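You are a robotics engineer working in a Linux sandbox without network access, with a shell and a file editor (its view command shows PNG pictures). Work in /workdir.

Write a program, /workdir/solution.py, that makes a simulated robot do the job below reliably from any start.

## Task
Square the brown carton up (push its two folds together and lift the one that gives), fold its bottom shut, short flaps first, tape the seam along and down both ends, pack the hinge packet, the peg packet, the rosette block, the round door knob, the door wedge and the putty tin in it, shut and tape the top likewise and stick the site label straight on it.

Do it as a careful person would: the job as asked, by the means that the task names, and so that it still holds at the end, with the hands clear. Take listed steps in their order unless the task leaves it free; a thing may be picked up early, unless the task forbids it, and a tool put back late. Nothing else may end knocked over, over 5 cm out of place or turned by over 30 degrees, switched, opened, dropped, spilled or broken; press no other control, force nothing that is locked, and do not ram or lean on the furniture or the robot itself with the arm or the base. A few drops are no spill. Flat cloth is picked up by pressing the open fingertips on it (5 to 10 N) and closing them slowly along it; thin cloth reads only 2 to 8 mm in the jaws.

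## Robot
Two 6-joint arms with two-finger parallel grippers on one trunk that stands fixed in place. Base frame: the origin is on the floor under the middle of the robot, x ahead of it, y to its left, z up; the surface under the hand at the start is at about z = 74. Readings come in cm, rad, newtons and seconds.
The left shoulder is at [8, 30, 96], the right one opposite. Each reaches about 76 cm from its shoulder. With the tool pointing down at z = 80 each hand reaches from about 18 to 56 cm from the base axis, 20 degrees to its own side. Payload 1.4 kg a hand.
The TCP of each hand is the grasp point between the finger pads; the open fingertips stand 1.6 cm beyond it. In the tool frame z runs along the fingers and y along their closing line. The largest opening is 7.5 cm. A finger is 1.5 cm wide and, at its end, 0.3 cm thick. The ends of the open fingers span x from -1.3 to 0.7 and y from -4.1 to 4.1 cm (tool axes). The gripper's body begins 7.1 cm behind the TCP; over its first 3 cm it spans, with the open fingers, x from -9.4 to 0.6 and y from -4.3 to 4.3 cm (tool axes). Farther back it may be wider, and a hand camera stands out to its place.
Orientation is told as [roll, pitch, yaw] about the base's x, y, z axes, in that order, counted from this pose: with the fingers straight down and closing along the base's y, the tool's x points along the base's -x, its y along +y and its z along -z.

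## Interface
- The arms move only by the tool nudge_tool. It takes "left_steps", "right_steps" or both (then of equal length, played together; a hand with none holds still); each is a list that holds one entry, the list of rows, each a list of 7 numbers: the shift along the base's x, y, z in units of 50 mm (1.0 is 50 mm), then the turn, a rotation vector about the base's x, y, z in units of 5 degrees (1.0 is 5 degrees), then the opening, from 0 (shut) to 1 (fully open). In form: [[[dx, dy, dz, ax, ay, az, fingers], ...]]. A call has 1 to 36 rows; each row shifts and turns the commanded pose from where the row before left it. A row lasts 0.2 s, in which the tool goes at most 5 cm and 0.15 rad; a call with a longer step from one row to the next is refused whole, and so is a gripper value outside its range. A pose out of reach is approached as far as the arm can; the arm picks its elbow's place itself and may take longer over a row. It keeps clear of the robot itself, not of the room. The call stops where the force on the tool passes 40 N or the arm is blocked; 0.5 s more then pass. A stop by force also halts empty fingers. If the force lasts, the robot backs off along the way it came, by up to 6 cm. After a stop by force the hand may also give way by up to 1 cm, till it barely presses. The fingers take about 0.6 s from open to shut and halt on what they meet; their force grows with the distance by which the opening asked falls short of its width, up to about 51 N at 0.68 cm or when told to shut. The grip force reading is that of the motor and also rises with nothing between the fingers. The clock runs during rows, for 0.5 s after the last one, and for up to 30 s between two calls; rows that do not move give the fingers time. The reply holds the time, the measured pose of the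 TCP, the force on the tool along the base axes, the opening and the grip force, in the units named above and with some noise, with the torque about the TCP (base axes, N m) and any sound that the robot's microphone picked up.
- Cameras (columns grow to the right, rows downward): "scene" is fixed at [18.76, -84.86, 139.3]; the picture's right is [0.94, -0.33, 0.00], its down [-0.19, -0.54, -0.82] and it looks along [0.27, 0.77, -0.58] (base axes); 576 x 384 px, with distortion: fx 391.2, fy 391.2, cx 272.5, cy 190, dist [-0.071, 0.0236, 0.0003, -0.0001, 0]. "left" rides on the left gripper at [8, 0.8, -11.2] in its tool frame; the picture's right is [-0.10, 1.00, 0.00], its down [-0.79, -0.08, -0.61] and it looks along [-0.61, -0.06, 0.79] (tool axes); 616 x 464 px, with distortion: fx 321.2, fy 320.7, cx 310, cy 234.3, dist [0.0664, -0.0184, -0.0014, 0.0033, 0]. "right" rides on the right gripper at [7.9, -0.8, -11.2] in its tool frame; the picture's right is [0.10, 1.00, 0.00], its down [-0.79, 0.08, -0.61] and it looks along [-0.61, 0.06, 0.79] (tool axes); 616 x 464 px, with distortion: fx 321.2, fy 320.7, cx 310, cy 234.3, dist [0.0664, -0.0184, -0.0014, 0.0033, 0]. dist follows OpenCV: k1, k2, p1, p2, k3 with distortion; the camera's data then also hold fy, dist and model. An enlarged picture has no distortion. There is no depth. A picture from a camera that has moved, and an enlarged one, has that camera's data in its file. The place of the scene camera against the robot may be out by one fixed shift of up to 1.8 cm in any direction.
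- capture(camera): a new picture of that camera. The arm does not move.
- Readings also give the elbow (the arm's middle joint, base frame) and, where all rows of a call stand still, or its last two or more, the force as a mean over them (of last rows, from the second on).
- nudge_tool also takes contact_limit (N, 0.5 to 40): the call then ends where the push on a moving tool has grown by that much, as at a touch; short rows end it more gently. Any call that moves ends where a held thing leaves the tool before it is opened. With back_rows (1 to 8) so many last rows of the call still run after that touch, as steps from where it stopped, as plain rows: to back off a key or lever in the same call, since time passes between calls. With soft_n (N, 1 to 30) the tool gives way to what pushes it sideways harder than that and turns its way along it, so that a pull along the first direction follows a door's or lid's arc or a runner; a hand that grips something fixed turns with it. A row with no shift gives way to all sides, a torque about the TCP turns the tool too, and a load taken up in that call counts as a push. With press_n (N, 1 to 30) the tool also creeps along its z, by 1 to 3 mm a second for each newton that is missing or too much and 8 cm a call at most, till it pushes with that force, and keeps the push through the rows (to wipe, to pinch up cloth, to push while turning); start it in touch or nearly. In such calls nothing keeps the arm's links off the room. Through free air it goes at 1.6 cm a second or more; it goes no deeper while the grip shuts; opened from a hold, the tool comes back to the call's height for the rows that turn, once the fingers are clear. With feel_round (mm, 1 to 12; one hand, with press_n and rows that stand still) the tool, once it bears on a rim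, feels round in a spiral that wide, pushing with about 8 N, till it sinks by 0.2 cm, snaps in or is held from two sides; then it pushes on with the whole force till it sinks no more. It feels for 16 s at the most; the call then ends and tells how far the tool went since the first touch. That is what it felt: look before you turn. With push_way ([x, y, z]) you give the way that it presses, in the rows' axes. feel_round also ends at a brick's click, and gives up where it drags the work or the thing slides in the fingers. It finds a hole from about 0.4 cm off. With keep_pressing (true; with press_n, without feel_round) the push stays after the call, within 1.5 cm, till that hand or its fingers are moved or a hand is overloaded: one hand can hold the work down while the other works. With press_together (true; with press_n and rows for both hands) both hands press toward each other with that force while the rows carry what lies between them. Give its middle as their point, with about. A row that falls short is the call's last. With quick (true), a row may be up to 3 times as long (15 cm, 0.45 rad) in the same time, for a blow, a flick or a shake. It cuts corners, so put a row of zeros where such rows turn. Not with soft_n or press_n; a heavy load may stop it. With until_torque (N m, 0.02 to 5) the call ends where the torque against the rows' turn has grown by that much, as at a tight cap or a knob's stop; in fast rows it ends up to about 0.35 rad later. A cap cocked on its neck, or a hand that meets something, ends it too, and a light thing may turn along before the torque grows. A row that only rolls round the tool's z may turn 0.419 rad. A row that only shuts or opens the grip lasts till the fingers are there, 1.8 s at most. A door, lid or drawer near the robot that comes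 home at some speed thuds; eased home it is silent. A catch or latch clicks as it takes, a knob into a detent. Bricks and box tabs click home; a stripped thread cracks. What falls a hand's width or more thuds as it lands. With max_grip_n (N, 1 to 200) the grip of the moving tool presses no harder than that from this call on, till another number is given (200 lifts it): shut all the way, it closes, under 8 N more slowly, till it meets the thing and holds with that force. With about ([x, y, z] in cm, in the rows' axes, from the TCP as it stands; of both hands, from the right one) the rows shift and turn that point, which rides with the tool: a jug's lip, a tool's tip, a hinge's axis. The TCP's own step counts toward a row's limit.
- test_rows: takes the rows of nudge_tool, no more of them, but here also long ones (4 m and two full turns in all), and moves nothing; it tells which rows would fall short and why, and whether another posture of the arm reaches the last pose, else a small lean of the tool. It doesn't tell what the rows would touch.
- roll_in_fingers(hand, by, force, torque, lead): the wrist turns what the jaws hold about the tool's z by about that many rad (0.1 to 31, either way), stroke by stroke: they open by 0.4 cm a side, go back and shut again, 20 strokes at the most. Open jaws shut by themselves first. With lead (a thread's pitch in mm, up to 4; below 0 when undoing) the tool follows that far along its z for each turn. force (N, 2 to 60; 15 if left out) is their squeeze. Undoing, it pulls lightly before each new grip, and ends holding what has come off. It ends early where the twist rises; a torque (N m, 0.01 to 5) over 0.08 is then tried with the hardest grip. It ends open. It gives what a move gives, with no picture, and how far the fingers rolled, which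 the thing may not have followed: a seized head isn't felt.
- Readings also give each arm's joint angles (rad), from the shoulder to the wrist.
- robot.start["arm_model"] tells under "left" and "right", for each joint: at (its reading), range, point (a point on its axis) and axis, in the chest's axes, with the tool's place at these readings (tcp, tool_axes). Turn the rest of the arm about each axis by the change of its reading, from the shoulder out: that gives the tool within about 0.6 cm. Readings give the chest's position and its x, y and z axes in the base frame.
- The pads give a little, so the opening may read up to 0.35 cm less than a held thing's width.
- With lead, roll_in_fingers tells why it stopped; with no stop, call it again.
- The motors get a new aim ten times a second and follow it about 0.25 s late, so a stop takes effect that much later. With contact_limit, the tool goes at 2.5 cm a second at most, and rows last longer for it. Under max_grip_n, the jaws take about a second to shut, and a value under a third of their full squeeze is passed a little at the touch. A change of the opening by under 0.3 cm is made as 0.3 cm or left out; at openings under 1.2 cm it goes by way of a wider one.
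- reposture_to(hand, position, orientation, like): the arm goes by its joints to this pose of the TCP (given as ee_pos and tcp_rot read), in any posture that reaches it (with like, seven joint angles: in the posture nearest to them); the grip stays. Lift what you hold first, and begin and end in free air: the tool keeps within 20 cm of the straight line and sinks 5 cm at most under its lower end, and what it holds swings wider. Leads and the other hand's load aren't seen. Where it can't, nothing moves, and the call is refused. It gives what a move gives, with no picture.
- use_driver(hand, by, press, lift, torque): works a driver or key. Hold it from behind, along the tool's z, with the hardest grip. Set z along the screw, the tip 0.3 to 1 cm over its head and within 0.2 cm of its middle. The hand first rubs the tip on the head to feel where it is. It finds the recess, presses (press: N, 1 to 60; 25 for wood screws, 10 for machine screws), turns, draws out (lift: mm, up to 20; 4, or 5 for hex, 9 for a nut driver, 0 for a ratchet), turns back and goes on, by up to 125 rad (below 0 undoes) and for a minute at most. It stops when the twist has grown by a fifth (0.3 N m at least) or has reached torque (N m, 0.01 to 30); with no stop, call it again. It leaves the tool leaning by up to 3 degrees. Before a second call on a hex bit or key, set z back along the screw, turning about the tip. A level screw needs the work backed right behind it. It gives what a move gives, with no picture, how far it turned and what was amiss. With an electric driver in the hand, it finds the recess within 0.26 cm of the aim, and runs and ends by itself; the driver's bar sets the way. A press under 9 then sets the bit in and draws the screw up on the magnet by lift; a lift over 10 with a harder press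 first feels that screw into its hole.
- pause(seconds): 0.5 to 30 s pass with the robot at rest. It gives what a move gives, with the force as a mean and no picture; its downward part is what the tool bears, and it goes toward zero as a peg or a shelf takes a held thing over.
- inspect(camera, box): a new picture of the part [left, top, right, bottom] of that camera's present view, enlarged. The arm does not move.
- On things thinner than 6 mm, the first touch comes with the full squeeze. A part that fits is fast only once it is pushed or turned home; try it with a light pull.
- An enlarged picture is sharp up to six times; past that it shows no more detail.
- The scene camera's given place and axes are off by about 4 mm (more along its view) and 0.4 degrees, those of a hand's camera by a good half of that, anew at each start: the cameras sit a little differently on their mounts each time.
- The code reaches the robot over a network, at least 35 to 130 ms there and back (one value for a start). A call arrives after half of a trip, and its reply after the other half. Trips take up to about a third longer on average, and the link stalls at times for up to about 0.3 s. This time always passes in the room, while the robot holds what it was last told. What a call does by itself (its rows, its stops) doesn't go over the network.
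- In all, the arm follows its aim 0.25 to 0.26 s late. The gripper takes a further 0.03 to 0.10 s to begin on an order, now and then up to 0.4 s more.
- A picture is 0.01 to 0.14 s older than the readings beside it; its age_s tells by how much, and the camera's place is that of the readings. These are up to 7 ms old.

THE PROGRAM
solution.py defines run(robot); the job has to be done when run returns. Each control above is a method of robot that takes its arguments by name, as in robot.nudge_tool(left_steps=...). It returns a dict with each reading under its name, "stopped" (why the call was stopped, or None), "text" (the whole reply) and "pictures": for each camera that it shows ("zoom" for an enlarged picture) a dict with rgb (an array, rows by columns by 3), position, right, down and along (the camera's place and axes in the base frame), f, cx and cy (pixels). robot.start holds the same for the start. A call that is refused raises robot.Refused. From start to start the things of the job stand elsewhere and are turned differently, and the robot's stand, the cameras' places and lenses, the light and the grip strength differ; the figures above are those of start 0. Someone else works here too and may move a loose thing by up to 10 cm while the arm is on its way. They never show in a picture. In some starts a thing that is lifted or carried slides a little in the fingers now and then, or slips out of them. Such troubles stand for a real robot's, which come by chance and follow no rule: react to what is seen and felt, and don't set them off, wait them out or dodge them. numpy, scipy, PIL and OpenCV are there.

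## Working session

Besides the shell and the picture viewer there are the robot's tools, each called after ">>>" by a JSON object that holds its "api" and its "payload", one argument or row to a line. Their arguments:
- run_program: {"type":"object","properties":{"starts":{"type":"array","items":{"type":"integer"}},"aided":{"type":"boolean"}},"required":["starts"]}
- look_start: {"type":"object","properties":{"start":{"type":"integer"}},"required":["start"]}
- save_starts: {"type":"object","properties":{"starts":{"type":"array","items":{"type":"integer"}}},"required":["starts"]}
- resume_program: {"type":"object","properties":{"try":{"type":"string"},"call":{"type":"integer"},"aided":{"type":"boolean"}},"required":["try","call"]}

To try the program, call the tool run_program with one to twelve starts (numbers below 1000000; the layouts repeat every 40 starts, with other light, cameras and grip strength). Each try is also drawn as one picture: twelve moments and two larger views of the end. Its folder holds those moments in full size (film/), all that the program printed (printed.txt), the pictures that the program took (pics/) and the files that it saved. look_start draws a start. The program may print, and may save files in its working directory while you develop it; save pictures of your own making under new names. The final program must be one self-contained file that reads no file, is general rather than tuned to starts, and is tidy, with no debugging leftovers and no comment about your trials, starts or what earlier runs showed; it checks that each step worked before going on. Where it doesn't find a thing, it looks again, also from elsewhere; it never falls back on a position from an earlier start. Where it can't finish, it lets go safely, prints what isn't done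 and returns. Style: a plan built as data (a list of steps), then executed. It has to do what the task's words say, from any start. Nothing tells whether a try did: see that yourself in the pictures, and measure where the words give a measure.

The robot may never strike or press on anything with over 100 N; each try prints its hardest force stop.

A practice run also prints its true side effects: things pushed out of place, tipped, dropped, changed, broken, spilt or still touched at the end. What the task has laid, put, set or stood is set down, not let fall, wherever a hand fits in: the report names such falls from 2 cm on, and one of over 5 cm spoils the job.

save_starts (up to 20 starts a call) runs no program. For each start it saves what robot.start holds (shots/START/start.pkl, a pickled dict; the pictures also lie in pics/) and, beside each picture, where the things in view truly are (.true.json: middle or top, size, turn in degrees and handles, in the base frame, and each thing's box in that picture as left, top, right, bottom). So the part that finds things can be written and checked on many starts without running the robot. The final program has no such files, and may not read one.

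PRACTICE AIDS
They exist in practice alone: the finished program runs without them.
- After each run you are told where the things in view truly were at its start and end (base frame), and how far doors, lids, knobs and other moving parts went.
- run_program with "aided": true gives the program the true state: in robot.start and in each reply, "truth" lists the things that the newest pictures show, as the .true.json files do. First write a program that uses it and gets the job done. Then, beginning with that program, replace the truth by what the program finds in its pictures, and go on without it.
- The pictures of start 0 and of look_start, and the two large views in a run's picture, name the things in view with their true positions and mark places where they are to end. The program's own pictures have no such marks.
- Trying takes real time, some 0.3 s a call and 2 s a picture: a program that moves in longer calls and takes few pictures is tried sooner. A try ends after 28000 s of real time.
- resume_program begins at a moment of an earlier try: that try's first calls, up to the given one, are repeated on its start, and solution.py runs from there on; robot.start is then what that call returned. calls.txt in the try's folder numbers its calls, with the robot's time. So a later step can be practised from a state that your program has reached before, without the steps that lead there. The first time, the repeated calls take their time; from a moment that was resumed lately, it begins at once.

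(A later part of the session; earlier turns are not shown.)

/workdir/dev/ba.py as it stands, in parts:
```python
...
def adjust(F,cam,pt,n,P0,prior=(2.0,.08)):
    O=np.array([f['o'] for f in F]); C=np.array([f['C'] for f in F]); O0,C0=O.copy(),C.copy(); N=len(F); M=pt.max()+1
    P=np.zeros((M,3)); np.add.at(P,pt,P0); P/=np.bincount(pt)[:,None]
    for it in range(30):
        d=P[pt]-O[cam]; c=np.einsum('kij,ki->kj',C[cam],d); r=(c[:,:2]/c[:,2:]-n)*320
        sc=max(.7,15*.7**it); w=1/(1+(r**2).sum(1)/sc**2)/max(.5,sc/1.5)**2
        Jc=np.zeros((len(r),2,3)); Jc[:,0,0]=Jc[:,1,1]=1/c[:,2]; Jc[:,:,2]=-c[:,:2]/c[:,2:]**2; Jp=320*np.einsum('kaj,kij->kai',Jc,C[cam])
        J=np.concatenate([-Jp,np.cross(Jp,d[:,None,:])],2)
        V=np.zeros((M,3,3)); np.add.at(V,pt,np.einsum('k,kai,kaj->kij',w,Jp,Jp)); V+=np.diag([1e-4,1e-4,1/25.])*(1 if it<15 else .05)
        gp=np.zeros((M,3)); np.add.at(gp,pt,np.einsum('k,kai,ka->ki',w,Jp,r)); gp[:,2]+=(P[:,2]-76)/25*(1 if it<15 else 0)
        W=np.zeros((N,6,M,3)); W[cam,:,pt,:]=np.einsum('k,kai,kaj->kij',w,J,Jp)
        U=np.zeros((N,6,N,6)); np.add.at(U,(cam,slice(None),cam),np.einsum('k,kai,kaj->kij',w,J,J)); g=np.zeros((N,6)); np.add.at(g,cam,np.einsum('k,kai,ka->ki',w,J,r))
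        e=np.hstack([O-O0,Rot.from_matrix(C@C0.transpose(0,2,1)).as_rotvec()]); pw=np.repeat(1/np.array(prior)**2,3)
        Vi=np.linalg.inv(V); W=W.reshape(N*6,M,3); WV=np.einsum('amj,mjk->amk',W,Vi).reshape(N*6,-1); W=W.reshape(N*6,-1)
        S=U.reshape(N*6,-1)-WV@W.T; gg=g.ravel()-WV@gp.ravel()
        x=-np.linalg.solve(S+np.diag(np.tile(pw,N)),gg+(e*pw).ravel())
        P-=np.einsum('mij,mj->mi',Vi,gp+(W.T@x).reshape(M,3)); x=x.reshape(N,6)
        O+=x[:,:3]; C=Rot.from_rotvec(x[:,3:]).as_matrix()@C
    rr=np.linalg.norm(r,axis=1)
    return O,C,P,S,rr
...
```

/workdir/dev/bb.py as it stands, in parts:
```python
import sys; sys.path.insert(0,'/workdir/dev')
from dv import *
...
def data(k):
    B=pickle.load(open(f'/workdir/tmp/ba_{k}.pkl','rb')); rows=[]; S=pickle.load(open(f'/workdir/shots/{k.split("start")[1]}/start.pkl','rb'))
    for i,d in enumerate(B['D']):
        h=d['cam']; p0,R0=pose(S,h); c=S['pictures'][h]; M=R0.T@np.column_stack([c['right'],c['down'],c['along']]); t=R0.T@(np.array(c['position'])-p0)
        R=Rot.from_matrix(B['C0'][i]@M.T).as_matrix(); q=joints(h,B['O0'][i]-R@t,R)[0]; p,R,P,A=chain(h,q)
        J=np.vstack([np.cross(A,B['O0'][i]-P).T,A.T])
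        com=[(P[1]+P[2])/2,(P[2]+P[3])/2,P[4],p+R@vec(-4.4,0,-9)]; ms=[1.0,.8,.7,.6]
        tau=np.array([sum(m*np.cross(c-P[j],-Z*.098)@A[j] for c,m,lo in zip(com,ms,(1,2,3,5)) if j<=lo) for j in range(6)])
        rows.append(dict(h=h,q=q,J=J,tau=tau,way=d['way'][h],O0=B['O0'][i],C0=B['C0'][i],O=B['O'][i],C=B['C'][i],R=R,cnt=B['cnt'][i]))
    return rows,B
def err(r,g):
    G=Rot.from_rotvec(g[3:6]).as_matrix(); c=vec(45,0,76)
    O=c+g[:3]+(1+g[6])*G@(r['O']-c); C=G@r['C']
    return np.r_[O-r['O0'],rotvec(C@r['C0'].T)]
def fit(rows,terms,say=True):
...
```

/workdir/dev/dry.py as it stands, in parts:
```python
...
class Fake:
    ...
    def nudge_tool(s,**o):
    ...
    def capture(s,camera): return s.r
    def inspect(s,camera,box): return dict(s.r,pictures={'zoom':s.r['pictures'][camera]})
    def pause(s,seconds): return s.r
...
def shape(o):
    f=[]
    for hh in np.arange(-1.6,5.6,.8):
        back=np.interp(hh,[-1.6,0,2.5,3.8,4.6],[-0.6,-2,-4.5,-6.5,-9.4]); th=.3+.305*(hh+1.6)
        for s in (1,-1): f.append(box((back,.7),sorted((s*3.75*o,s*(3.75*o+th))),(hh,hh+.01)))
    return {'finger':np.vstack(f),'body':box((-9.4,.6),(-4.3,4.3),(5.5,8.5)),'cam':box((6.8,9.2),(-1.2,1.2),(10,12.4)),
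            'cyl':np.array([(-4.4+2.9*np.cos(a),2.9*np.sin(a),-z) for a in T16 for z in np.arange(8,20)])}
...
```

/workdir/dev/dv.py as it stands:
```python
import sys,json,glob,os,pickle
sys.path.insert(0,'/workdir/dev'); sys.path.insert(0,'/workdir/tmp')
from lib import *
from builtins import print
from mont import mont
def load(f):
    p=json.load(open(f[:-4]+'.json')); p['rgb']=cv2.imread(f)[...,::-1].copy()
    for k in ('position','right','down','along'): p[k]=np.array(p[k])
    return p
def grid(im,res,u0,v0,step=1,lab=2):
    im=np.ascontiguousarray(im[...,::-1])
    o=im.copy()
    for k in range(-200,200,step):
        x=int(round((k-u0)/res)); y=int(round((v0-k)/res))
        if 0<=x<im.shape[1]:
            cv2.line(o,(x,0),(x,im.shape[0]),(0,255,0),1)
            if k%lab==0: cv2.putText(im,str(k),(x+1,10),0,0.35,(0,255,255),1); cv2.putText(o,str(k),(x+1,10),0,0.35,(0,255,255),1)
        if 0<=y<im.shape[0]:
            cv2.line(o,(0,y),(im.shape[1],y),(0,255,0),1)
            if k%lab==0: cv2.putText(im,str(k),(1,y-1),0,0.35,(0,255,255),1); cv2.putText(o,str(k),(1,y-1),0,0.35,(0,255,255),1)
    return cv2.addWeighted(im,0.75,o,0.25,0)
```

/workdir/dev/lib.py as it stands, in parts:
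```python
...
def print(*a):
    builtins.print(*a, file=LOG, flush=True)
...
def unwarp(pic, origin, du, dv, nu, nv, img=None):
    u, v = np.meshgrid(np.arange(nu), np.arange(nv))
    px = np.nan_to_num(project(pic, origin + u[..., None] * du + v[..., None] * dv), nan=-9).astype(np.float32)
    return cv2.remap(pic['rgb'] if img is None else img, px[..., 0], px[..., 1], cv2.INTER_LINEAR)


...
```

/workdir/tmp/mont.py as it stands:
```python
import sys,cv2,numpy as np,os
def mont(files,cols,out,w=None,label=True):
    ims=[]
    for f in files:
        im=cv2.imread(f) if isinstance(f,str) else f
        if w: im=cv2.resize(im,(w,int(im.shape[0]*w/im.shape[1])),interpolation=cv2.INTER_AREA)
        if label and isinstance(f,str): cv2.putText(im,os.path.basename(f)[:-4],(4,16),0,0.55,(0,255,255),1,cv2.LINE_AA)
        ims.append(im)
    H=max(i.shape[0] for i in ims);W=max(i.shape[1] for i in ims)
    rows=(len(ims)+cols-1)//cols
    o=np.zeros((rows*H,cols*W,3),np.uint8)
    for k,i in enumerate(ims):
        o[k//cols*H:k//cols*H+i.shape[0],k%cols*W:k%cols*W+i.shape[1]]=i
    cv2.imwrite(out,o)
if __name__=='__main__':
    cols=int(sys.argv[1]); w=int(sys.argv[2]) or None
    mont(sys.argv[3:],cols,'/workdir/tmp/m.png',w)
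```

View /workdir/tmp/m.png

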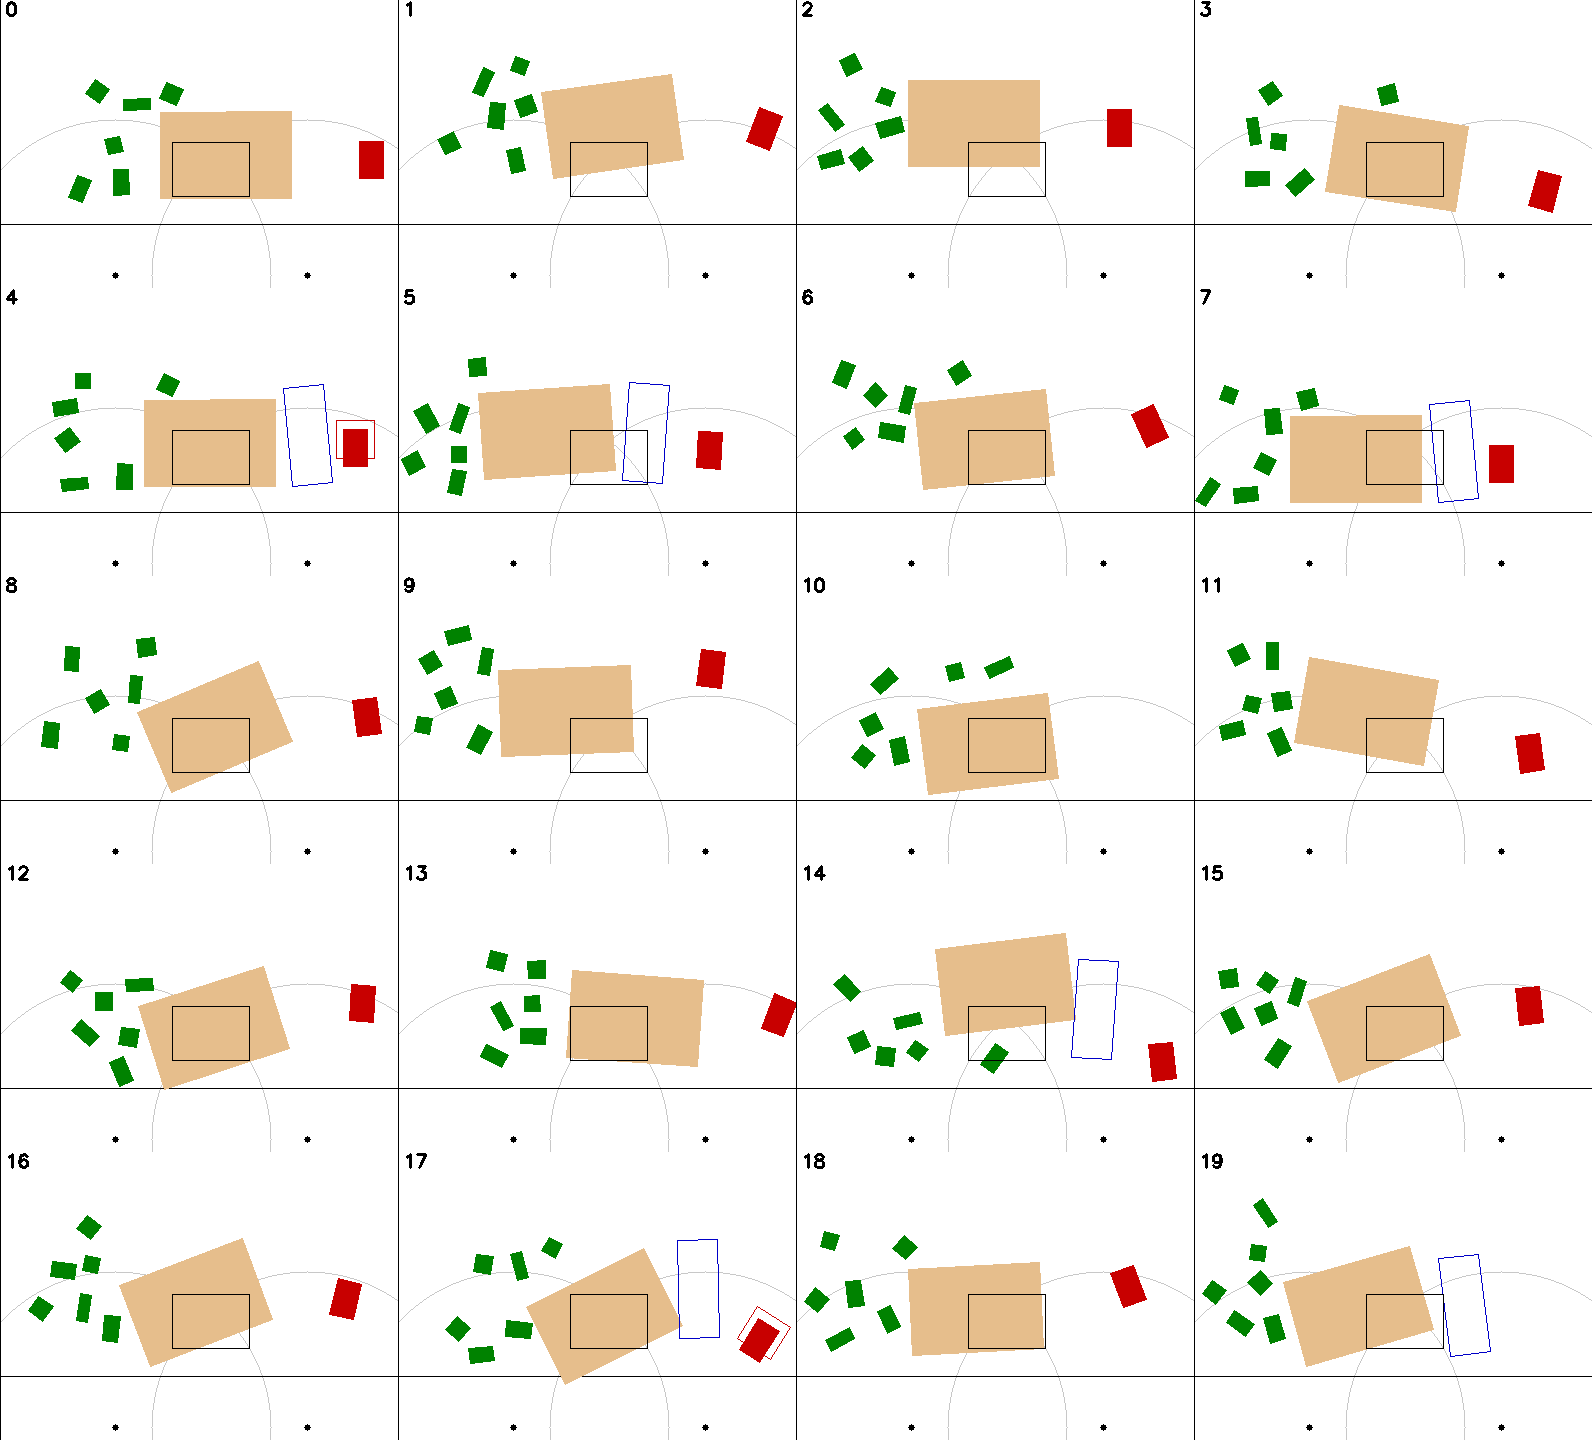

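```bash
mkdir -p /workdir/src && cd /workdir && cat > src/a_base.py <<'E'
"""Makes up a flat carton, packs it, tapes it shut and labels it, with two arms.

Lengths are in cm, angles in degrees (joint angles in rad), forces in N; all in the base frame.
"""
import cv2
import numpy as np
from scipy.sparse import coo_matrix
from scipy.sparse.csgraph import connected_components
from scipy.spatial.transform import Rotation

TABLE = 74.0
HANDS = ('left', 'right')
SIDE = {'left': 1.0, 'right': -1.0}
X, Y, Z = np.eye(3)
NONE = np.zeros(3)
DOWN = np.diag([-1.0, 1.0, -1.0])


class Trouble(Exception):
    """A step did not give what it should."""


def require(condition, message):
    if not condition:
        raise Trouble(message)


# ---------------------------------------------------------------- geometry

def vec(*values):
    return np.array(values, float)


def norm(v):
    return np.linalg.norm(v, axis=-1)


def unit(v):
    return np.asarray(v, float) / norm(v)


def sin(degrees):
    return np.sin(np.radians(degrees))


def cos(degrees):
    return np.cos(np.radians(degrees))


def wrap(degrees, period=360):
    return (degrees + period / 2) % period - period / 2


def heading(v):
    return np.degrees(np.arctan2(v[1], v[0]))


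def level(p, z):
    return vec(p[0], p[1], z)


def spin(v):
    """Rotation matrix of a rotation vector."""
    return cv2.Rodrigues(np.asarray(v, float))[0]


def rotvec(R):
    return Rotation.from_matrix(R).as_rotvec()


def turn(axis, degrees):
    return spin(unit(axis) * np.radians(degrees))


def rpy(roll=0.0, pitch=0.0, yaw=0.0):
    """Tool axes, counted from fingers down; a negative pitch points them ahead."""
    return turn(Z, yaw) @ turn(Y, pitch) @ turn(X, roll) @ DOWN


def frame(z, y):
    x = unit(np.cross(y, z))
    return np.column_stack([x, np.cross(unit(z), x), unit(z)])


def tip(p, R):
    """The TCP for fingertips at p."""
    return p - 1.6 * R[:, 2]


# ---------------------------------------------------------------- the arms

LIMITS = np.array([[-2.58, 3.01], [-1.53, 2.05], [0.04, 3.05], [-1.53, 1.53], [0.04, 3.10], [-2.05, 2.05]])
STIFFNESS = vec(80, 80, 80, 11, 10, 10)
SLACK = vec(0.007, 0.020, 0.017, 0.017, 0.013, 0.013)
WRIST = vec(4.4, 0, 16.63)


def chain(hand, q):
    """Tool position and axes, and each joint's point and axis, at the joint angles q."""
    s = SIDE[hand]
    axes = [-s * Z, Y, Y, Y, s * X, s * Z]
    links = [vec(6, 30 * s, 96), 2 * X, 26.4 * Z, vec(24.5, 0, 6.0), -7.4 * Z, NONE]
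    p, R, points, ways = NONE, np.eye(3), [], []
    for link, axis, angle in zip(links, axes, q - vec(0, 0, 1, 1, 1, 0) * np.pi / 2):
        p = p + R @ link
        points.append(p)
        ways.append(R @ axis)
        R = R @ spin(axis * angle)
    R = R @ DOWN
    return p + R @ WRIST, R, np.array(points), np.array(ways)


def joints(hand, p, R):
    """Joint angles for a tool pose, and their least distance from a limit (below 0: out of reach)."""
    s = SIDE[hand]
    w = p - R @ WRIST - vec(6, 30 * s, 96)
    azimuth = np.arctan2(w[1], w[0])
    L = spin(-azimuth * Z) @ R
    side = np.arcsin(np.clip(L[1, 2], -1, 1))
    pitch = (np.arctan2(-L[2, 2], L[0, 2]) + 2.0) % (2 * np.pi) - 2.0
    M = (spin((pitch - np.pi / 2) * Y) @ spin(side * X)).T @ L @ DOWN
    r, h = np.hypot(w[0], w[1]) - 2 - 7.4 * np.cos(pitch), w[2] + 7.4 * np.sin(pitch)
    d, upper, lower = np.hypot(r, h), 26.4, np.hypot(24.5, 6.0)
    bend = np.arccos(np.clip((d * d - upper ** 2 - lower ** 2) / (2 * upper * lower), -1, 1))
    shoulder = np.arctan2(r, h) - np.arctan2(lower * np.sin(bend), upper + lower * np.cos(bend))
    elbow = bend + np.arctan2(6.0, 24.5)
    q = vec(-s * azimuth, shoulder, elbow, pitch - shoulder - elbow + np.pi / 2, np.pi / 2 + s * side,
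            s * np.arctan2(M[1, 0], M[0, 0]))
    return q, min(np.min(q - LIMITS[:, 0]), np.min(LIMITS[:, 1] - q), (upper + lower - d) / 5)


def read_pose(reading, hand):
    return np.array(reading[hand + '_ee_pos']), rpy(*np.degrees(reading[hand + '_tcp_rot']))


class Arm:
    """One arm: where it is meant to be, and the command that brings its soft joints there."""

    def __init__(self, hand, reading):
        self.hand = hand
        self.offset = np.zeros(6)
        self.point = 1.2 * Z
        self.load = (0.0, NONE)
        self.grip = min(1.0, reading[hand + '_opening'] / 7.5)
        self.read(reading)
        self.restart()

    def read(self, reading):
        self.read_at = read_pose(reading, self.hand)
        self.opening = reading[self.hand + '_opening']

    def restart(self):
        """After a stop the robot's command is its present pose."""
        self.sent, self.aim = self.read_at, self.pose()
        self.way, self.bias, self.push = np.zeros(6), np.zeros(6), NONE

    def angles(self):
        return joints(self.hand, *self.read_at)[0] + self.offset

    def pose(self):
        return chain(self.hand, self.angles())[:2]

    def tips(self):
        p, R = self.pose()
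        return p + 1.6 * R[:, 2]

    def levers(self, q, point):
        p, R, points, axes = chain(self.hand, q)
        return np.cross(axes, p + R @ point - points) / 100

    def felt(self):
        """The hand's push on its work, from how far the joints trail their command."""
        q = self.angles()
        lag = joints(self.hand, *self.sent)[0] + self.offset - q - SLACK * self.way
        torque = STIFFNESS * lag - self.levers(q, self.load[1])[:, 2] * self.load[0]
        weight = 1 / (STIFFNESS * SLACK + 0.2)
        return np.linalg.lstsq(self.levers(q, self.point) * weight[:, None], torque * weight, rcond=None)[0]

    def command(self, q, push):
        """The pose to ask for; where a joint meets its limit, the others keep the work point in place."""
        torque = self.levers(q, self.point) @ push + self.levers(q, self.load[1])[:, 2] * self.load[0]
        wish = q - self.offset + SLACK * self.way + self.bias + torque / STIFFNESS
        held = np.clip(wish, LIMITS[:, 0], LIMITS[:, 1])
        if np.any(held != wish):
            levers = self.levers(q, self.point).T
            held[:3] += np.linalg.lstsq(levers[:, :3], levers @ (wish - held), rcond=0.08)[0]
        return chain(self.hand, held)[:2]


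def swing(hand, start, end, lift=0.0):
    """Waypoints from one pose to another, evenly through the joints."""
    q0, q1 = joints(hand, *start)[0], joints(hand, *end)[0]
    count = int(np.abs(q1 - q0).max() / 0.12) + 1
    way = []
    for share in np.arange(1, count + 1) / count:
        p, R = chain(hand, q0 + (q1 - q0) * share)[:2]
        way.append((p + Z * lift * np.sin(np.pi * share), R))
    return way


class Bot:
    """The robot, with its readings and pictures put right by what the survey has found."""

    def __init__(self, robot):
        self.robot = robot
        self.arm = {h: Arm(h, robot.start) for h in HANDS}
        self.left, self.right = self.arm['left'], self.arm['right']
        self.mount = {camera: np.zeros(6) for camera in (*HANDS, 'scene')}
        self.heard = ''
        self.known = {}

    def take(self, reply):
        for arm in self.arm.values():
            arm.read(reply)
        self.heard += ' '.join(line for line in reply['text'].split('\n') if 'heard' in line)
        return reply

    def wait(self, seconds):
        self.take(self.robot.pause(seconds=seconds))

    def send(self, goals, **options):
        """Plays (position, axes, opening) goals for each hand; False if they were cut short."""
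        rows = {h: [] for h in goals}
        last = {h: self.arm[h].sent for h in goals}
        for stage in zip(*goals.values()):
            steps = [(p - last[h][0], rotvec(R @ last[h][1].T)) for h, (p, R, _) in zip(goals, stage)]
            count = max(int(max(norm(shift) / 4.9, norm(angle) / 0.147)) + 1 for shift, angle in steps)
            for h, (shift, angle), (p, R, opening) in zip(goals, steps, stage):
                rows[h] += [np.r_[shift / count / 5, np.degrees(angle) / count / 5, opening].tolist()] * count
                last[h] = (p, R)
        total = len(rows[next(iter(goals))])
        size = int(np.ceil(total / np.ceil(total / 36)))
        for first in range(0, total, size):
            part = {h: rows[h][first:first + size] for h in goals}
            reply = self.take(self.robot.nudge_tool(**{h + '_steps': [part[h]] for h in goals}, **options))
            stopped = reply['stopped'] or 'out of reach' in reply['text']
            for h in goals:
                self.arm[h].grip = part[h][-1][6]
                if stopped:
                    self.arm[h].restart()
            if stopped:
                return False
        for h in goals:
            self.arm[h].sent = last[h]
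        return True

    def move(self, left=None, right=None, step=3.0, turn_step=0.11, rest=0, settle=0, **options):
        """Straight legs through waypoints (position, axes, opening, push); None keeps a value."""
        ways = {h: way for h, way in zip(HANDS, (left, right)) if way is not None}
        goals = {h: [] for h in ways}
        now = {h: (*self.arm[h].aim, self.arm[h].grip, self.arm[h].push) for h in ways}
        q = {h: joints(h, *self.arm[h].aim)[0] for h in ways}
        for k in range(max(len(way) for way in ways.values())):
            given = {h: (*(way[k] if k < len(way) else ()), *[None] * 4) for h, way in ways.items()}
            to = {h: [old if new is None else new for old, new in zip(now[h], given[h])] for h in ways}
            legs = {h: (to[h][0] - now[h][0], rotvec(to[h][1] @ now[h][1].T), to[h][3] - now[h][3]) for h in ways}
            count = max(int(max(norm(shift) / step, norm(angle) / turn_step, norm(push) / 2.5) - 1e-6) + 1
                        for shift, angle, push in legs.values())
            for h, (shift, angle, push) in legs.items():
                arm = self.arm[h]
                for share in np.arange(1, count + 1) / count:
                    ahead = self.solve(h, now[h][0] + shift * share, spin(angle * share) @ now[h][1], to[h][2])
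                    arm.way = np.clip(arm.way + (ahead - q[h]) / 0.002, -1, 1)
                    q[h] = ahead
                    goals[h].append((*arm.command(ahead, now[h][3] + push * share), to[h][2]))
            now = to
        for h in ways:
            goals[h] += goals[h][-1:] * rest
            self.arm[h].aim, self.arm[h].push = tuple(now[h][:2]), now[h][3]
        done = self.send(goals, **options)
        require(done or 'contact_limit' in options, 'a move was stopped')
        for _ in range(settle if done else 0):
            self.settle(ways)
        return done

    def solve(self, hand, p, R, opening):
        q, margin = joints(hand, p, R)
        require(margin > -0.12, f'the {hand} hand cannot reach {np.round(p)}')
        return q

    def settle(self, hands):
        """Takes out what friction has left between the aim and the readings."""
        goals = {}
        for h in hands:
            arm = self.arm[h]
            p, R = arm.pose()
            if norm(p - arm.aim[0]) > 0.12 or norm(rotvec(R @ arm.aim[1].T)) > 0.02:
                q = joints(h, *arm.aim)[0]
                gap = np.clip(q - arm.angles(), -0.05, 0.05)
                off = np.abs(gap) > 0.0015
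                arm.bias = arm.bias + off * gap * np.where(gap * arm.way > 0, 0.9, 0.4)
                arm.way = np.where(off, np.sign(gap), arm.way)
                goals[h] = [(*arm.command(q, arm.push), arm.grip)] * 2
        if goals:
            require(self.send(goals), 'a move was stopped')

    def go(self, hand, *way, **options):
        return self.move(**{hand: way}, **options)

    def both(self, way_of, **options):
        return self.move(*(way_of(h) for h in HANDS), **options)

    def look(self, camera, box=None):
        """A new picture, or an enlarged part of one."""
        if box is None:
            picture = self.robot.capture(camera=camera)['pictures'][camera]
        else:
            picture = self.robot.inspect(camera=camera, box=[int(v) for v in box])['pictures']['zoom']
        view = View(camera, picture, self.arm)
        view.correct(self.arm[camera].offset if camera in HANDS else None, self.mount[camera])
        return view
E
cat > src/b_calib.py <<'E'


# ---------------------------------------------------------------- pictures

FINGER_OUTLINE = np.array([(0, 464), (40, 340), (200, 170), (245, 170), (250, 335), (375, 335), (375, 160),
                           (425, 160), (616, 330), (616, 464)])


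class View:
    """A picture with the place and axes of its camera."""

    def __init__(self, camera, picture, arms):
        self.camera, self.rgb = camera, np.ascontiguousarray(picture['rgb'])
        self.lens = np.array([[picture['f'], 0, picture['cx']], [0, picture.get('fy', picture['f']), picture['cy']],
                              [0, 0, 1.0]])
        self.distortion = np.array(picture.get('dist', np.zeros(5)), float)
        axes = np.column_stack([picture[k] for k in ('right', 'down', 'along')])
        self.given = (np.array(picture['position'], float), Rotation.from_matrix(axes).as_matrix())
        self.eye, self.axes = self.given
        self.read = joints(camera, *arms[camera].read_at)[0] if camera in HANDS else None
        self.arms = {h: (arm.angles(), arm.opening) for h, arm in arms.items()}
        self.free = np.full(self.rgb.shape[:2], 255, np.uint8)
        if camera in HANDS:
            cv2.fillPoly(self.free, [FINGER_OUTLINE], 0)

    def correct(self, offset, mount):
        """Sets the camera right; returns how it shifts and turns with each joint's offset and with its mount."""
        eye, axes = self.given
        by_joints = np.zeros((6, 6))
        if self.camera in HANDS:
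            p0, R0 = chain(self.camera, self.read)[:2]
            p, R, points, ways = chain(self.camera, self.read + offset)
            eye, axes = p + R @ R0.T @ (eye - p0), R @ R0.T @ axes
            by_joints = np.vstack([np.cross(ways, eye - points).T, ways.T])
        base = axes if self.camera in HANDS else np.eye(3)
        self.eye, self.axes = eye + base @ mount[:3], spin(base @ mount[3:]) @ axes
        return np.hstack([by_joints, np.kron(np.eye(2), base)])

    def project(self, points):
        d = (np.asarray(points, float) - self.eye) @ self.axes
        depth = np.where(d[..., 2] > 0.5, d[..., 2], np.nan)
        x, y = d[..., 0] / depth, d[..., 1] / depth
        k1, k2, p1, p2, _ = self.distortion
        r = np.where(x * x + y * y < 2.0, x * x + y * y, np.nan)
        gain = 1 + r * (k1 + r * k2)
        x, y = x * gain + 2 * p1 * x * y + p2 * (r + 2 * x * x), y * gain + p1 * (r + 2 * y * y) + 2 * p2 * x * y
        return np.stack([self.lens[0, 0] * x + self.lens[0, 2], self.lens[1, 1] * y + self.lens[1, 2]], -1)

    def sample(self, image, points):
        """The image's values at a two-dimensional array of points; 0 outside the picture."""
        pixels = np.nan_to_num(self.project(points), nan=-9).astype(np.float32)
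        return cv2.remap(image, pixels[..., 0], pixels[..., 1], cv2.INTER_LINEAR)


def sheet(xs, ys, z):
    """A level grid of points; rows run along x."""
    return np.stack(np.broadcast_arrays(xs[:, None], ys[None, :], float(z)), -1)


# ---------------------------------------------------------------- calibration

def features(view, cell=0.1):
    """Distinct spots of a picture, described as they look from straight above."""
    grid = sheet(np.arange(20, 90, cell), np.arange(-65, 70, cell), TABLE + 1.5)
    image = view.sample(cv2.cvtColor(view.rgb, cv2.COLOR_RGB2GRAY), grid)
    valid = cv2.erode((view.sample(view.free, grid) > 250).astype(np.uint8), np.ones((9, 9), np.uint8))
    left, top, width, height = cv2.boundingRect(valid)
    part = np.s_[top:top + height, left:left + width]
    spots, looks = cv2.SIFT_create(1500, contrastThreshold=0.015).detectAndCompute(image[part], valid[part])
    if len(spots) < 2:
        return None
    places = grid[top, left] + np.array([s.pt for s in spots]) @ np.array([Y, X]) * cell
    rays = (places - view.eye) @ view.axes
    return dict(places=places, looks=looks, rays=rays[:, :2] / rays[:, 2:], angles=np.array([s.angle for s in spots]))


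def matches(a, b):
    """Index pairs of the spots that two pictures share."""
    cost = (a['looks'] ** 2).sum(1)[:, None] + (b['looks'] ** 2).sum(1) - 2 * a['looks'] @ b['looks'].T
    two = np.argpartition(cost, 1, axis=1)[:, :2]
    i, j = np.arange(len(two)), two[:, 0]
    good = (cost[i, j] < 0.6 * cost[i, two[:, 1]]) & (cost[i, j] < 260 ** 2) & (cost.argmin(0)[j] == i)
    good &= (norm(a['places'] - b['places'][j]) < 10) & (np.abs(wrap(a['angles'] - b['angles'][j])) < 25)
    pairs = np.column_stack([i, j])[good]
    if len(pairs) >= 8:
        _, fits = cv2.findHomography(a['places'][pairs[:, 0], :2], b['places'][pairs[:, 1], :2], cv2.RANSAC, 1.2)
        if fits is not None and fits.sum() >= 8:
            return pairs[fits.ravel() > 0]
    return pairs[:0]


def tracks(views):
    """For each sighting of a spot that several pictures share: picture, spot, ray and first guess of its place."""
    found = [(k, f) for k, f in enumerate(map(features, views)) if f]
    starts = np.cumsum([0] + [len(f['rays']) for _, f in found])
    links = np.vstack([matches(found[a][1], found[b][1]) + starts[[a, b]] for a in range(len(found)) for b in range(a)])
    spot = connected_components(coo_matrix((np.ones(len(links)), links.T), (starts[-1],) * 2), directed=False)[1]
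    picture = np.repeat([k for k, _ in found], np.diff(starts))
    count = np.bincount(spot)
    once = np.bincount(np.unique(spot * len(views) + picture) // len(views)) == count
    use = ((count > 1) & once)[spot]
    rays, places = (np.vstack([f[key] for _, f in found])[use] for key in ('rays', 'places'))
    return picture[use], np.unique(spot[use], return_inverse=True)[1], rays, places


def summed(index, values):
    total = np.zeros((index.max() + 1, *values.shape[1:]))
    np.add.at(total, index, values)
    return total


def adjust(views):
    """The joints' offsets and the cameras' mounts with which all pictures agree best (bundle adjustment)."""
    picture, spot, rays, places = tracks(views)
    cameras = (*HANDS, 'scene')
    slots = np.array([12 * cameras.index(view.camera) for view in views])
    spread = np.repeat([0.04, 0.04, 0.2, 0.003] * 2 + [0.04, 0.04, 1.2, 0.008], 3)
    points = summed(spot, places) / np.bincount(spot)[:, None]
    x = np.zeros(36)
    for round_ in range(30):
        moves = np.zeros((len(views), 6, 36))
        for view, slot, move in zip(views, slots, moves):
            move[:, slot:slot + 12] = view.correct(x[slot:slot + 6], x[slot + 6:slot + 12])
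        eyes, axes = np.array([v.eye for v in views])[picture], np.array([v.axes for v in views])[picture]
        scale = np.where(slots[picture] < 24, 320.0, 600.0)[:, None]
        away = points[spot] - eyes
        seen = np.einsum('kij,ki->kj', axes, away)
        miss = (seen[:, :2] / seen[:, 2:] - rays) * scale
        weight = 0.05 / (1 + (norm(miss) / max(1.5, 20 * 0.7 ** round_)) ** 2)
        by_point = axes.transpose(0, 2, 1)[:, :2] - (seen[:, :2] / seen[:, 2:])[:, :, None] * axes[:, None, :, 2]
        by_point *= (scale / seen[:, 2:])[:, :, None]
        by_x = np.concatenate([-by_point, np.cross(by_point, away[:, None])], 2) @ moves[picture]
        weighted = (by_point * weight[:, None, None]).transpose(0, 2, 1)
        firm, pull = summed(spot, weighted @ by_point), summed(spot, weighted @ miss[:, :, None])
        mixed = summed(spot, weighted @ by_x)
        height = points[:, 2] - TABLE
        hold = 1e-4 + (round_ > 14) * TABLE_HOLD * np.exp(-(height / 0.35) ** 2)
        firm[:, 2, 2] += hold
        pull[:, 2, 0] += hold * height
        give = np.linalg.inv(firm + 1e-6 * np.eye(3))
        flat = (by_x * np.sqrt(weight)[:, None, None]).reshape(-1, 36)
        normal = flat.T @ flat - np.einsum('mia,mib->ab', mixed, give @ mixed) + np.diag(spread ** -2)
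        slope = flat.T @ (miss * np.sqrt(weight)[:, None]).ravel() - np.einsum('mia,mi->a', mixed, (give @ pull)[..., 0])
        change = -np.linalg.solve(normal, slope + x * spread ** -2)
        points -= (give @ (pull + (mixed @ change)[..., None]))[..., 0]
        x += change
    agreeing = np.bincount(slots[picture][norm(miss) < 2] // 12, minlength=3)
    return dict(zip(cameras, x.reshape(3, 2, 6))), dict(zip(cameras, agreeing)), points, miss, normal
TABLE_HOLD=0
E
cat > dev/cal_test.py <<'E'
import sys,pickle,time,types,numpy as np
np.set_printoptions(precision=2,suppress=True,linewidth=170)
exec(open('/workdir/src/a_base.py').read()+open('/workdir/src/b_calib.py').read())
def views(k):
    S=pickle.load(open(f'/workdir/shots/{k}/start.pkl','rb')); out=[]
    for d in pickle.load(open(f'/workdir/runs/056_start{k}/cal.pkl','rb')):
        arms={h:Arm(h,S) for h in HANDS}; h=d['cam']; p=d['pic']
        if h in HANDS:
            p0,R0=arms[h].read_at; c=S['pictures'][h]; M=R0.T@np.column_stack([c['right'],c['down'],c['along']]); t=R0.T@(np.array(c['position'])-p0)
            R=Rotation.from_matrix(np.column_stack([p['right'],p['down'],p['along']])@M.T).as_matrix(); arms[h].read_at=(p['position']-R@t,R)
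        out.append(View(h,p,arms))
    return out
if __name__=='__main__':
  for k in range(4):
    V=views(k); t=time.time(); x,n,P,miss,N=adjust(V)
    hist,e=np.histogram(P[:,2],np.arange(72,79,.1)); 
    print(k,round(time.time()-t),n,'px',np.median(norm(miss)).round(2),'z modes',e[np.argsort(-hist)[:5]]+.05)
    for c in x: print('  ',c,np.degrees(x[c][0]),x[c][1][:3],np.degrees(x[c][1][3:]))
    sd=np.sqrt(np.diag(np.linalg.inv(N))); print('   sd',np.degrees(sd[:6]),sd[6:9],sd[30:33])
E
python3 dev/cal_test.py
```

```text
0 7 {'left': np.int64(2099), 'right': np.int64(3550), 'scene': np.int64(1108)} px 0.63 z modes [74.05 73.95 76.95 74.25 73.25]
   left [-0.62  0.84  0.42  3.74  0.21  0.24] [-0.2   0.5  -0.14] [ 0.16 -0.04  0.01]
   right [-0.52  0.7   0.48  2.83 -2.58 -0.03] [-0.2   0.34 -0.78] [-0.06 -0.22 -0.13]
   scene [0. 0. 0. 0. 0. 0.] [-0.61  0.41 -0.81] [-0.03  1.06  0.19]
   sd [0.22 0.42 0.31 0.21 0.07 0.19] [0.07 0.07 0.05] [0.38 0.41 0.58]
1 8 {'left': np.int64(3469), 'right': np.int64(4102), 'scene': np.int64(1751)} px 0.68 z modes [74.05 76.95 76.85 75.75 73.85]
   left [-1.64  1.07  0.62  0.29 -1.19 -1.77] [ 0.06  0.28 -0.01] [-0.36  0.06  0.05]
   right [ 1.02  2.04 -1.43 -1.23 -1.06  0.91] [ 0.06  0.23 -0.25] [-0.04 -0.32 -0.25]
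   scene [0. 0. 0. 0. 0. 0.] [-0.76 -0.09 -1.37] [-0.3   0.72  0.98]
   sd [0.2  0.28 0.22 0.19 0.06 0.18] [0.06 0.05 0.04] [0.53 0.43 0.61]
2 9 {'left': np.int64(2428), 'right': np.int64(4540), 'scene': np.int64(1673)} px 0.67 z modes [73.95 76.35 76.45 74.35 76.25]
   left [-0.56  1.9  -0.43  5.28  0.31 -1.22] [-0.21  0.15 -0.25] [-0.29  0.18  0.19]
   right [ 1.23  2.33 -1.42  2.57 -0.4   1.45] [ 0.44  0.33 -0.34] [ 0.04 -0.19 -0.23]
   scene [0. 0. 0. 0. 0. 0.] [-2.37 -0.45 -0.94] [-0.03  0.72 -0.06]
   sd [0.27 0.37 0.34 0.29 0.08 0.21] [0.07 0.07 0.08] [0.68 0.77 0.91]
3 7 {'left': np.int64(2316), 'right': np.int64(2789), 'scene': np.int64(1350)} px 0.55 z modes [74.05 73.35 73.65 72.95 73.45]
   left [-1.7   0.86 -0.08  0.46 -1.11  2.98] [-0.06  0.34 -0.5 ] [0.03 0.08 0.05]
   right [ 1.92  1.12 -0.05 -2.89  2.03 -0.11] [-0.24  0.09 -0.18] [-0.11 -0.07 -0.01]
   scene [0. 0. 0. 0. 0. 0.] [-0.13  0.49 -0.61] [0.17 0.29 1.25]
   sd [0.19 0.37 0.35 0.25 0.07 0.19] [0.07 0.08 0.06] [0.53 0.44 0.6 ]
```

```bash
cd /workdir && cat > tmp/reg.py <<'E'
import sys; sys.path.insert(0,'/workdir/dev')
from bb import *
Rs=[data(f'056_start{k}')[0] for k in range(4)]
def go(terms,names):
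    nt=len(terms); A=[];B=[]
    for k,rows in enumerate(Rs):
        g0=fit(rows,[one],False)[0][:7]
        for r in rows:
            a=np.zeros((6,4*31+6*nt)); e=err(r,g0); j=k*31; hh=(r['h']=='right')*12
            a[:,j:j+7]=-np.array([(err(r,g0+1e-5*v)-e)/1e-5 for v in np.eye(7)]).T
            a[:,j+7+hh:j+13+hh]=np.kron(np.eye(2),r['R']); a[:,j+13+hh:j+19+hh]=r['J']
            for i,f in enumerate(terms): a[:,124+6*i:130+6*i]=r['J']*f(r)
            w=1/np.repeat([.1,.003],3)[:,None]; A.append(a*w); B.append(e*w[:,0])
    A=np.vstack(A); B=np.concatenate(B); pr=np.r_[np.tile(np.r_[np.zeros(7),np.tile(np.r_[[5]*3,[300]*3,[20]*6],2)],4),np.ones(6*nt)*20]
    N=np.linalg.inv(A.T@A+np.diag(pr**2)); x=N@A.T@B; e=(B-A@x).reshape(-1,6)
    print(names,'rms mm',np.sqrt((e[:,:3]**2).mean(0)),'deg',np.sqrt((e[:,3:]**2).mean(0))*.172)
    for i,n in enumerate(names): print('   ',n,np.degrees(x[124+6*i:130+6*i]),'+-',np.degrees(np.sqrt(np.diag(N))[124+6*i:130+6*i]))
go([],[]); go([tau],['tau']); go([tau,sgn],['tau','sgn']); go([tau,way],['tau','way']); go([tau,lambda r:r['q']],['tau','q']); go([tau,lambda r:np.sin(r['q']),lambda r:np.cos(r['q'])],['tau','sin','cos'])
print(np.array([r['tau'] for r in Rs[0]]).round(2)[:10])
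E
python3 tmp/reg.py
```

```text
[] rms mm [0.97 1.14 1.38] deg [0.23 0.2  0.19]
['tau'] rms mm [1.   1.09 1.31] deg [0.18 0.18 0.2 ]
    tau [ 0.    0.04 -0.08  0.59  1.04 -0.  ] +- [2.86 0.01 0.08 0.11 0.14 2.86]
['tau', 'sgn'] rms mm [0.98 1.07 1.29] deg [0.18 0.18 0.2 ]
    tau [ 0.    0.04 -0.11  0.34  0.64 -0.  ] +- [2.86 0.01 0.09 0.13 0.22 2.86]
    sgn [ 0.   -0.11  1.36  0.13  0.09 -0.  ] +- [2.86 0.96 1.03 0.03 0.03 2.86]
['tau', 'way'] rms mm [0.94 1.05 1.2 ] deg [0.16 0.17 0.13]
    tau [ 0.    0.04 -0.12  0.59  0.5  -0.  ] +- [2.86 0.01 0.08 0.11 0.17 2.86]
    way [-0.11 -0.08 -0.06 -0.06 -0.12 -0.12] +- [0.01 0.01 0.02 0.02 0.02 0.02]
['tau', 'q'] rms mm [0.95 1.04 1.27] deg [0.18 0.18 0.18]
    tau [ 0.   -0.16  0.09  0.31  0.23 -0.  ] +- [2.86 0.08 0.11 0.14 1.26 2.86]
    q [-0.41  0.88 -0.46 -0.45 -0.36 -0.05] +- [0.06 0.52 0.1  0.13 0.51 0.01]
['tau', 'sin', 'cos'] rms mm [0.92 1.02 1.27] deg [0.18 0.17 0.16]
    tau [ 0.   -0.05 -0.05  0.3  -1.71 -0.  ] +- [2.86 0.09 0.12 0.14 2.34 2.86]
    sin [-0.46  0.03  0.21  1.13 -0.22 -0.05] +- [0.06 0.6  0.47 0.44 0.3  0.02]
    cos [ 1.88 -0.52  0.45  1.27  1.19 -0.09] +- [0.36 0.41 0.1  0.29 0.99 0.04]
[[ 0.    6.9   4.5   0.4   0.08 -0.  ]
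 [ 0.    6.15  4.35  0.18  0.29  0.  ]
 [ 0.    6.55  4.56  0.44  0.14 -0.  ]
 [ 0.    7.34  4.12 -0.05  0.29  0.  ]
 [ 0.    6.79  4.45  0.29  0.24 -0.  ]
 [ 0.    7.46  4.44  0.24  0.31 -0.  ]
 [ 0.    8.43  4.53  0.34  0.08 -0.  ]
 [ 0.    6.81  4.22  0.04  0.27  0.  ]
 [ 0.    9.19  4.61  0.41 -0.01 -0.  ]
 [ 0.    5.97  4.1   0.04  0.14 -0.  ]]
```

```bash
cd /workdir && cat > tmp/pick.py <<'E'
import numpy as np
np.set_printoptions(precision=2,suppress=True,linewidth=170)
exec(open('/workdir/src/a_base.py').read())
rng=np.random.default_rng(3)
def hand_pts(p,R): return p+np.array([(0,0,1.6),(0,4,1.6),(0,-4,1.6),(-9.4,4.3,-5),(-9.4,-4.3,-5),(9,0,-10),(-7.4,0,-19),(-1.4,0,-19)])@R.T
C=[]
while len(C)<2500:
    q=np.radians(5*np.round(np.degrees(vec(rng.uniform(-.4,.5),rng.uniform(-.3,1.0),rng.uniform(.6,2.2),rng.uniform(-.5,1.4),rng.uniform(.6,2.5),rng.uniform(-1.7,1.7)))/5))
    p,R=chain('left',q)[:2]; eye=p+R@vec(8,0,-11.2); a=R@vec(-.34,0,.94); H=hand_pts(p,R)
    if a[2]>-.66 or H[:,2].min()<89 or p[2]>106 or H[:,0].min()<21 or H[:,0].max()>56 or H[:,1].min()<8: continue
    t=eye+a*(74-eye[2])/a[2]
    if not(36<t[0]<64 and -5<t[1]<45) or joints('left',p,R)[1]<.15: continue
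    C.append((q,t,eye))
def Jof(h,q,pt):
    p,R,P,A=chain(h,q); e=p+R@pt; return np.vstack([np.cross(A,e-P).T,A.T]),e,R
def info(q):
    N=np.zeros((31,31))
    for k,h in enumerate(HANDS):
        J,e,R=Jof(h,q,vec(8,0,-11.2)); a=np.zeros((6,31)); d=e-vec(45,0,76)
        a[:3,:3]=np.eye(3); a[:3,3:6]=np.cross(np.eye(3),d).T; a[3:,3:6]=np.eye(3); a[:3,6]=d
        a[:,7+12*k:13+12*k]=J; a[:,13+12*k:19+12*k]=np.kron(np.eye(2),R); a/=np.repeat([.13,.0035],3)[:,None]; N+=a.T@a
    return N
I=np.array([info(c[0]) for c in C]); P0=np.diag(np.r_[[1e-4]*7,np.tile(np.r_[[625]*6,[25]*3,[1e5]*3],2)])
W=np.zeros((31,31))
for p,R in[(vec(39,12,95),frame(vec(0,-.87,-.5),X)),(vec(45,20,75),rpy(-25,0,0)),(vec(60,35,76),rpy(0,-40,0)),(vec(39,5,93),frame(vec(0,-.64,-.77),X)),(vec(39,5,80),rpy(0,-15,0))]:
    J=Jof('left',joints('left',p,R)[0],NONE)[0]*np.repeat([1,15],3)[:,None]; W[7:13,7:13]+=J.T@J/5
targets=[(40,42),(62,40),(50,32),(48,3),(58,15),(40,15)]
def cost(S):
    T=np.array([C[i][1][:2] for i in S]); cov=sum(max(0,norm(T-t).min()-5) for t in targets)
    return np.sqrt(np.trace(np.linalg.inv(P0+I[S].sum(0))@W))+.02*cov
S=list(rng.choice(len(C),9))
for it in range(3):
    for k in range(9):
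        S[k]=min(range(len(C)),key=lambda i:cost(S[:k]+[i]+S[k+1:])+(i in S[:k]+S[k+1:])+sum(np.abs(C[i][0]-C[j][0]).max()<.5 for j in S[:k]+S[k+1:])*.02)
    print(cost(S))
import itertools
home=joints('left',vec(33,30,100),rpy())[0]
D=lambda a,b:np.abs(a-b).max()
best=min(itertools.permutations(S),key=lambda s:D(home,C[s[0]][0])+sum(D(C[a][0],C[b][0]) for a,b in zip(s,s[1:]))+D(home,C[s[-1]][0]))
for i in best: print(tuple(int(round(v)) for v in np.degrees(C[i][0])),C[i][1],C[i][2])
E
python3 tmp/pick.py
```

```text
0.2401445284199072
0.23370360351302294
0.23370360351302294
(25, 30, 65, 70, 105, 35) [61.18 18.45 74.  ] [ 34.57  10.65 106.08]
(25, -10, 100, 70, 85, 75) [44.33 11.35 74.  ] [ 21.53   9.07 115.85]
(-25, 15, 115, 65, 45, 95) [37.92 12.77 74.  ] [ 40.18  32.07 107.65]
(10, 10, 125, 10, 55, 75) [54.02 -2.42 74.  ] [ 31.7   12.34 103.  ]
(25, 35, 85, 70, 125, -65) [46.54 35.32 74.  ] [ 43.16  26.26 106.16]
(-20, 25, 60, 75, 85, -90) [62.15 41.55 74.  ] [ 41.21  55.46 114.99]
(20, 20, 75, 75, 75, -70) [44.12  1.05 74.  ] [ 41.79  27.46 108.49]
(25, -15, 120, 55, 80, -95) [36.11  6.19 74.  ] [ 34.75  28.97 107.33]
(-20, -5, 125, 40, 90, -45) [41.36 43.84 74.  ] [ 21.86  45.1  100.19]
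```

```bash
cd /workdir && df -h . | tail -1; du -sh runs; ls runs/055_start0/pics | head -20; ls -la runs/056_start1/pics | head -12; cat runs/056_start1/printed.txt | head; head -5 runs/056_start1/calls.txt; python3 - <<'E'
import pickle
D=pickle.load(open('/workdir/runs/056_start3/cal.pkl','rb'))
T={}
for d in D:
    for t in d['truth'] or []: T[t['name']]=t
for n in T:
    if not n.startswith('brown'): print(T[n])
E
```

```text
/dev/vda        252G  2.2G   79G   3% /
710M	runs
175_scene.json
175_scene.png
178_scene.json
178_scene.png
180_scene.json
180_scene.png
181_zoom.json
181_zoom.png
182_scene.json
182_scene.png
184_scene.json
184_scene.png
186_scene.json
186_scene.png
188_scene.json
188_scene.png
190_scene.json
190_scene.png
192_scene.json
192_scene.png
total 13356
drwxr-xr-x 2 agent agent   4096 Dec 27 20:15 .
drwxr-xr-x 4 agent agent   4096 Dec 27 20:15 ..
-rw-r--r-- 1 agent agent    273 Jan  1  1970 000_left.json
-rw-r--r-- 1 agent agent 348979 Jan  1  1970 000_left.png
-rw-r--r-- 1 agent agent    275 Jan  1  1970 000_right.json
-rw-r--r-- 1 agent agent 394508 Jan  1  1970 000_right.png
-rw-r--r-- 1 agent agent    274 Jan  1  1970 000_scene.json
-rw-r--r-- 1 agent agent 312329 Jan  1  1970 000_scene.png
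-rw-r--r-- 1 agent agent    277 Jan  1  1970 004_left.json
-rw-r--r-- 1 agent agent 339377 Jan  1  1970 004_left.png
-rw-r--r-- 1 agent agent    277 Jan  1  1970 005_right.json
1 3.1 s nudge_tool
2 8.3 s nudge_tool
3 8.5 s capture
4 8.6 s capture
5 8.8 s capture
{'name': 'hinge packet', 'centre': [35.0, 32.9, 75.4], 'size': [8.0, 4.8, 2.8], 'yaw': -49.0, 'tilt': 0, 'foot_top_z': [74.0, 76.8]}
{'name': 'peg packet', 'centre': [36.1, 46.1, 75.7], 'size': [7.5, 4.5, 3.4], 'yaw': -89.0, 'tilt': 0, 'foot_top_z': [74.0, 77.4]}
{'name': 'rosette block', 'centre': [62.4, 5.4, 75.2], 'size': [5.6, 5.6, 2.4], 'yaw': 104.0, 'tilt': 0, 'foot_top_z': [74.0, 76.4]}
{'name': 'round door knob', 'centre': [47.7, 39.6, 75.9], 'size': [4.8, 4.8, 3.9], 'yaw': -5.0, 'tilt': 0, 'foot_top_z': [74.0, 77.9]}
{'name': 'door wedge', 'centre': [51.0, 47.3, 75.5], 'size': [8.4, 3.6, 3.0], 'yaw': -172.0, 'tilt': 0, 'foot_top_z': [74.0, 77.0]}
{'name': 'putty tin', 'centre': [62.9, 42.1, 75.7], 'size': [5.4, 5.4, 3.4], 'yaw': -56.0, 'tilt': 0, 'foot_top_z': [74.0, 77.4]}
{'name': 'site label', 'centre': [32.2, -43.7, 81.5], 'size': [7.6, 11.4, 0.0], 'yaw': -105.0, 'tilt': 0, 'foot_top_z': [81.4, 81.6]}
{'name': 'blue tape gun', 'centre': [58.0, -25.0, 76.9], 'size': [30.7, 12.5, 5.8], 'yaw': 2.0, 'tilt': 0, 'foot_top_z': [74.0, 79.8], 'handles': [[48.7, -27.1, 76.9]]}
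{'name': 'label feeder', 'centre': [34.7, -44.4, 77.7], 'size': [12.0, 11.8, 7.5], 'yaw': -105.0, 'tilt': 0, 'foot_top_z': [74.0, 81.5]}
{'name': 'carton leaflet', 'centre': [79.3, 8.0, 87.3], 'size': [42.0, 19.3, 26.5], 'yaw': -95.0, 'tilt': 0, 'foot_top_z': [74.0, 100.5]}
```

```bash
cd /workdir && cat > tmp/tab.py <<'E'
import sys; sys.path.insert(0,'/workdir/dev')
from dv import *
ims=[]
for k in range(20):
    p=load(f'/workdir/shots/{k}/pics/000_scene.png'); r=.45
    im=unwarp(p,vec(105,90,74),-Y*r,-X*r,int(180/r),int(100/r))[...,::-1].copy()
    for x in(20,40,60,80): cv2.line(im,(0,int((105-x)/r)),(400,int((105-x)/r)),(0,255,0),1)
    for y in(-60,0,60): cv2.line(im,(int((90-y)/r),0),(int((90-y)/r),300),(0,255,0),1)
    cv2.putText(im,str(k),(5,15),0,.6,(0,0,255),2); ims.append(im)
cv2.imwrite('/workdir/tmp/m.png',np.vstack([np.hstack(ims[i:i+4]) for i in range(0,20,4)]))
E
python3 tmp/tab.py
```

```text
(no output)
```

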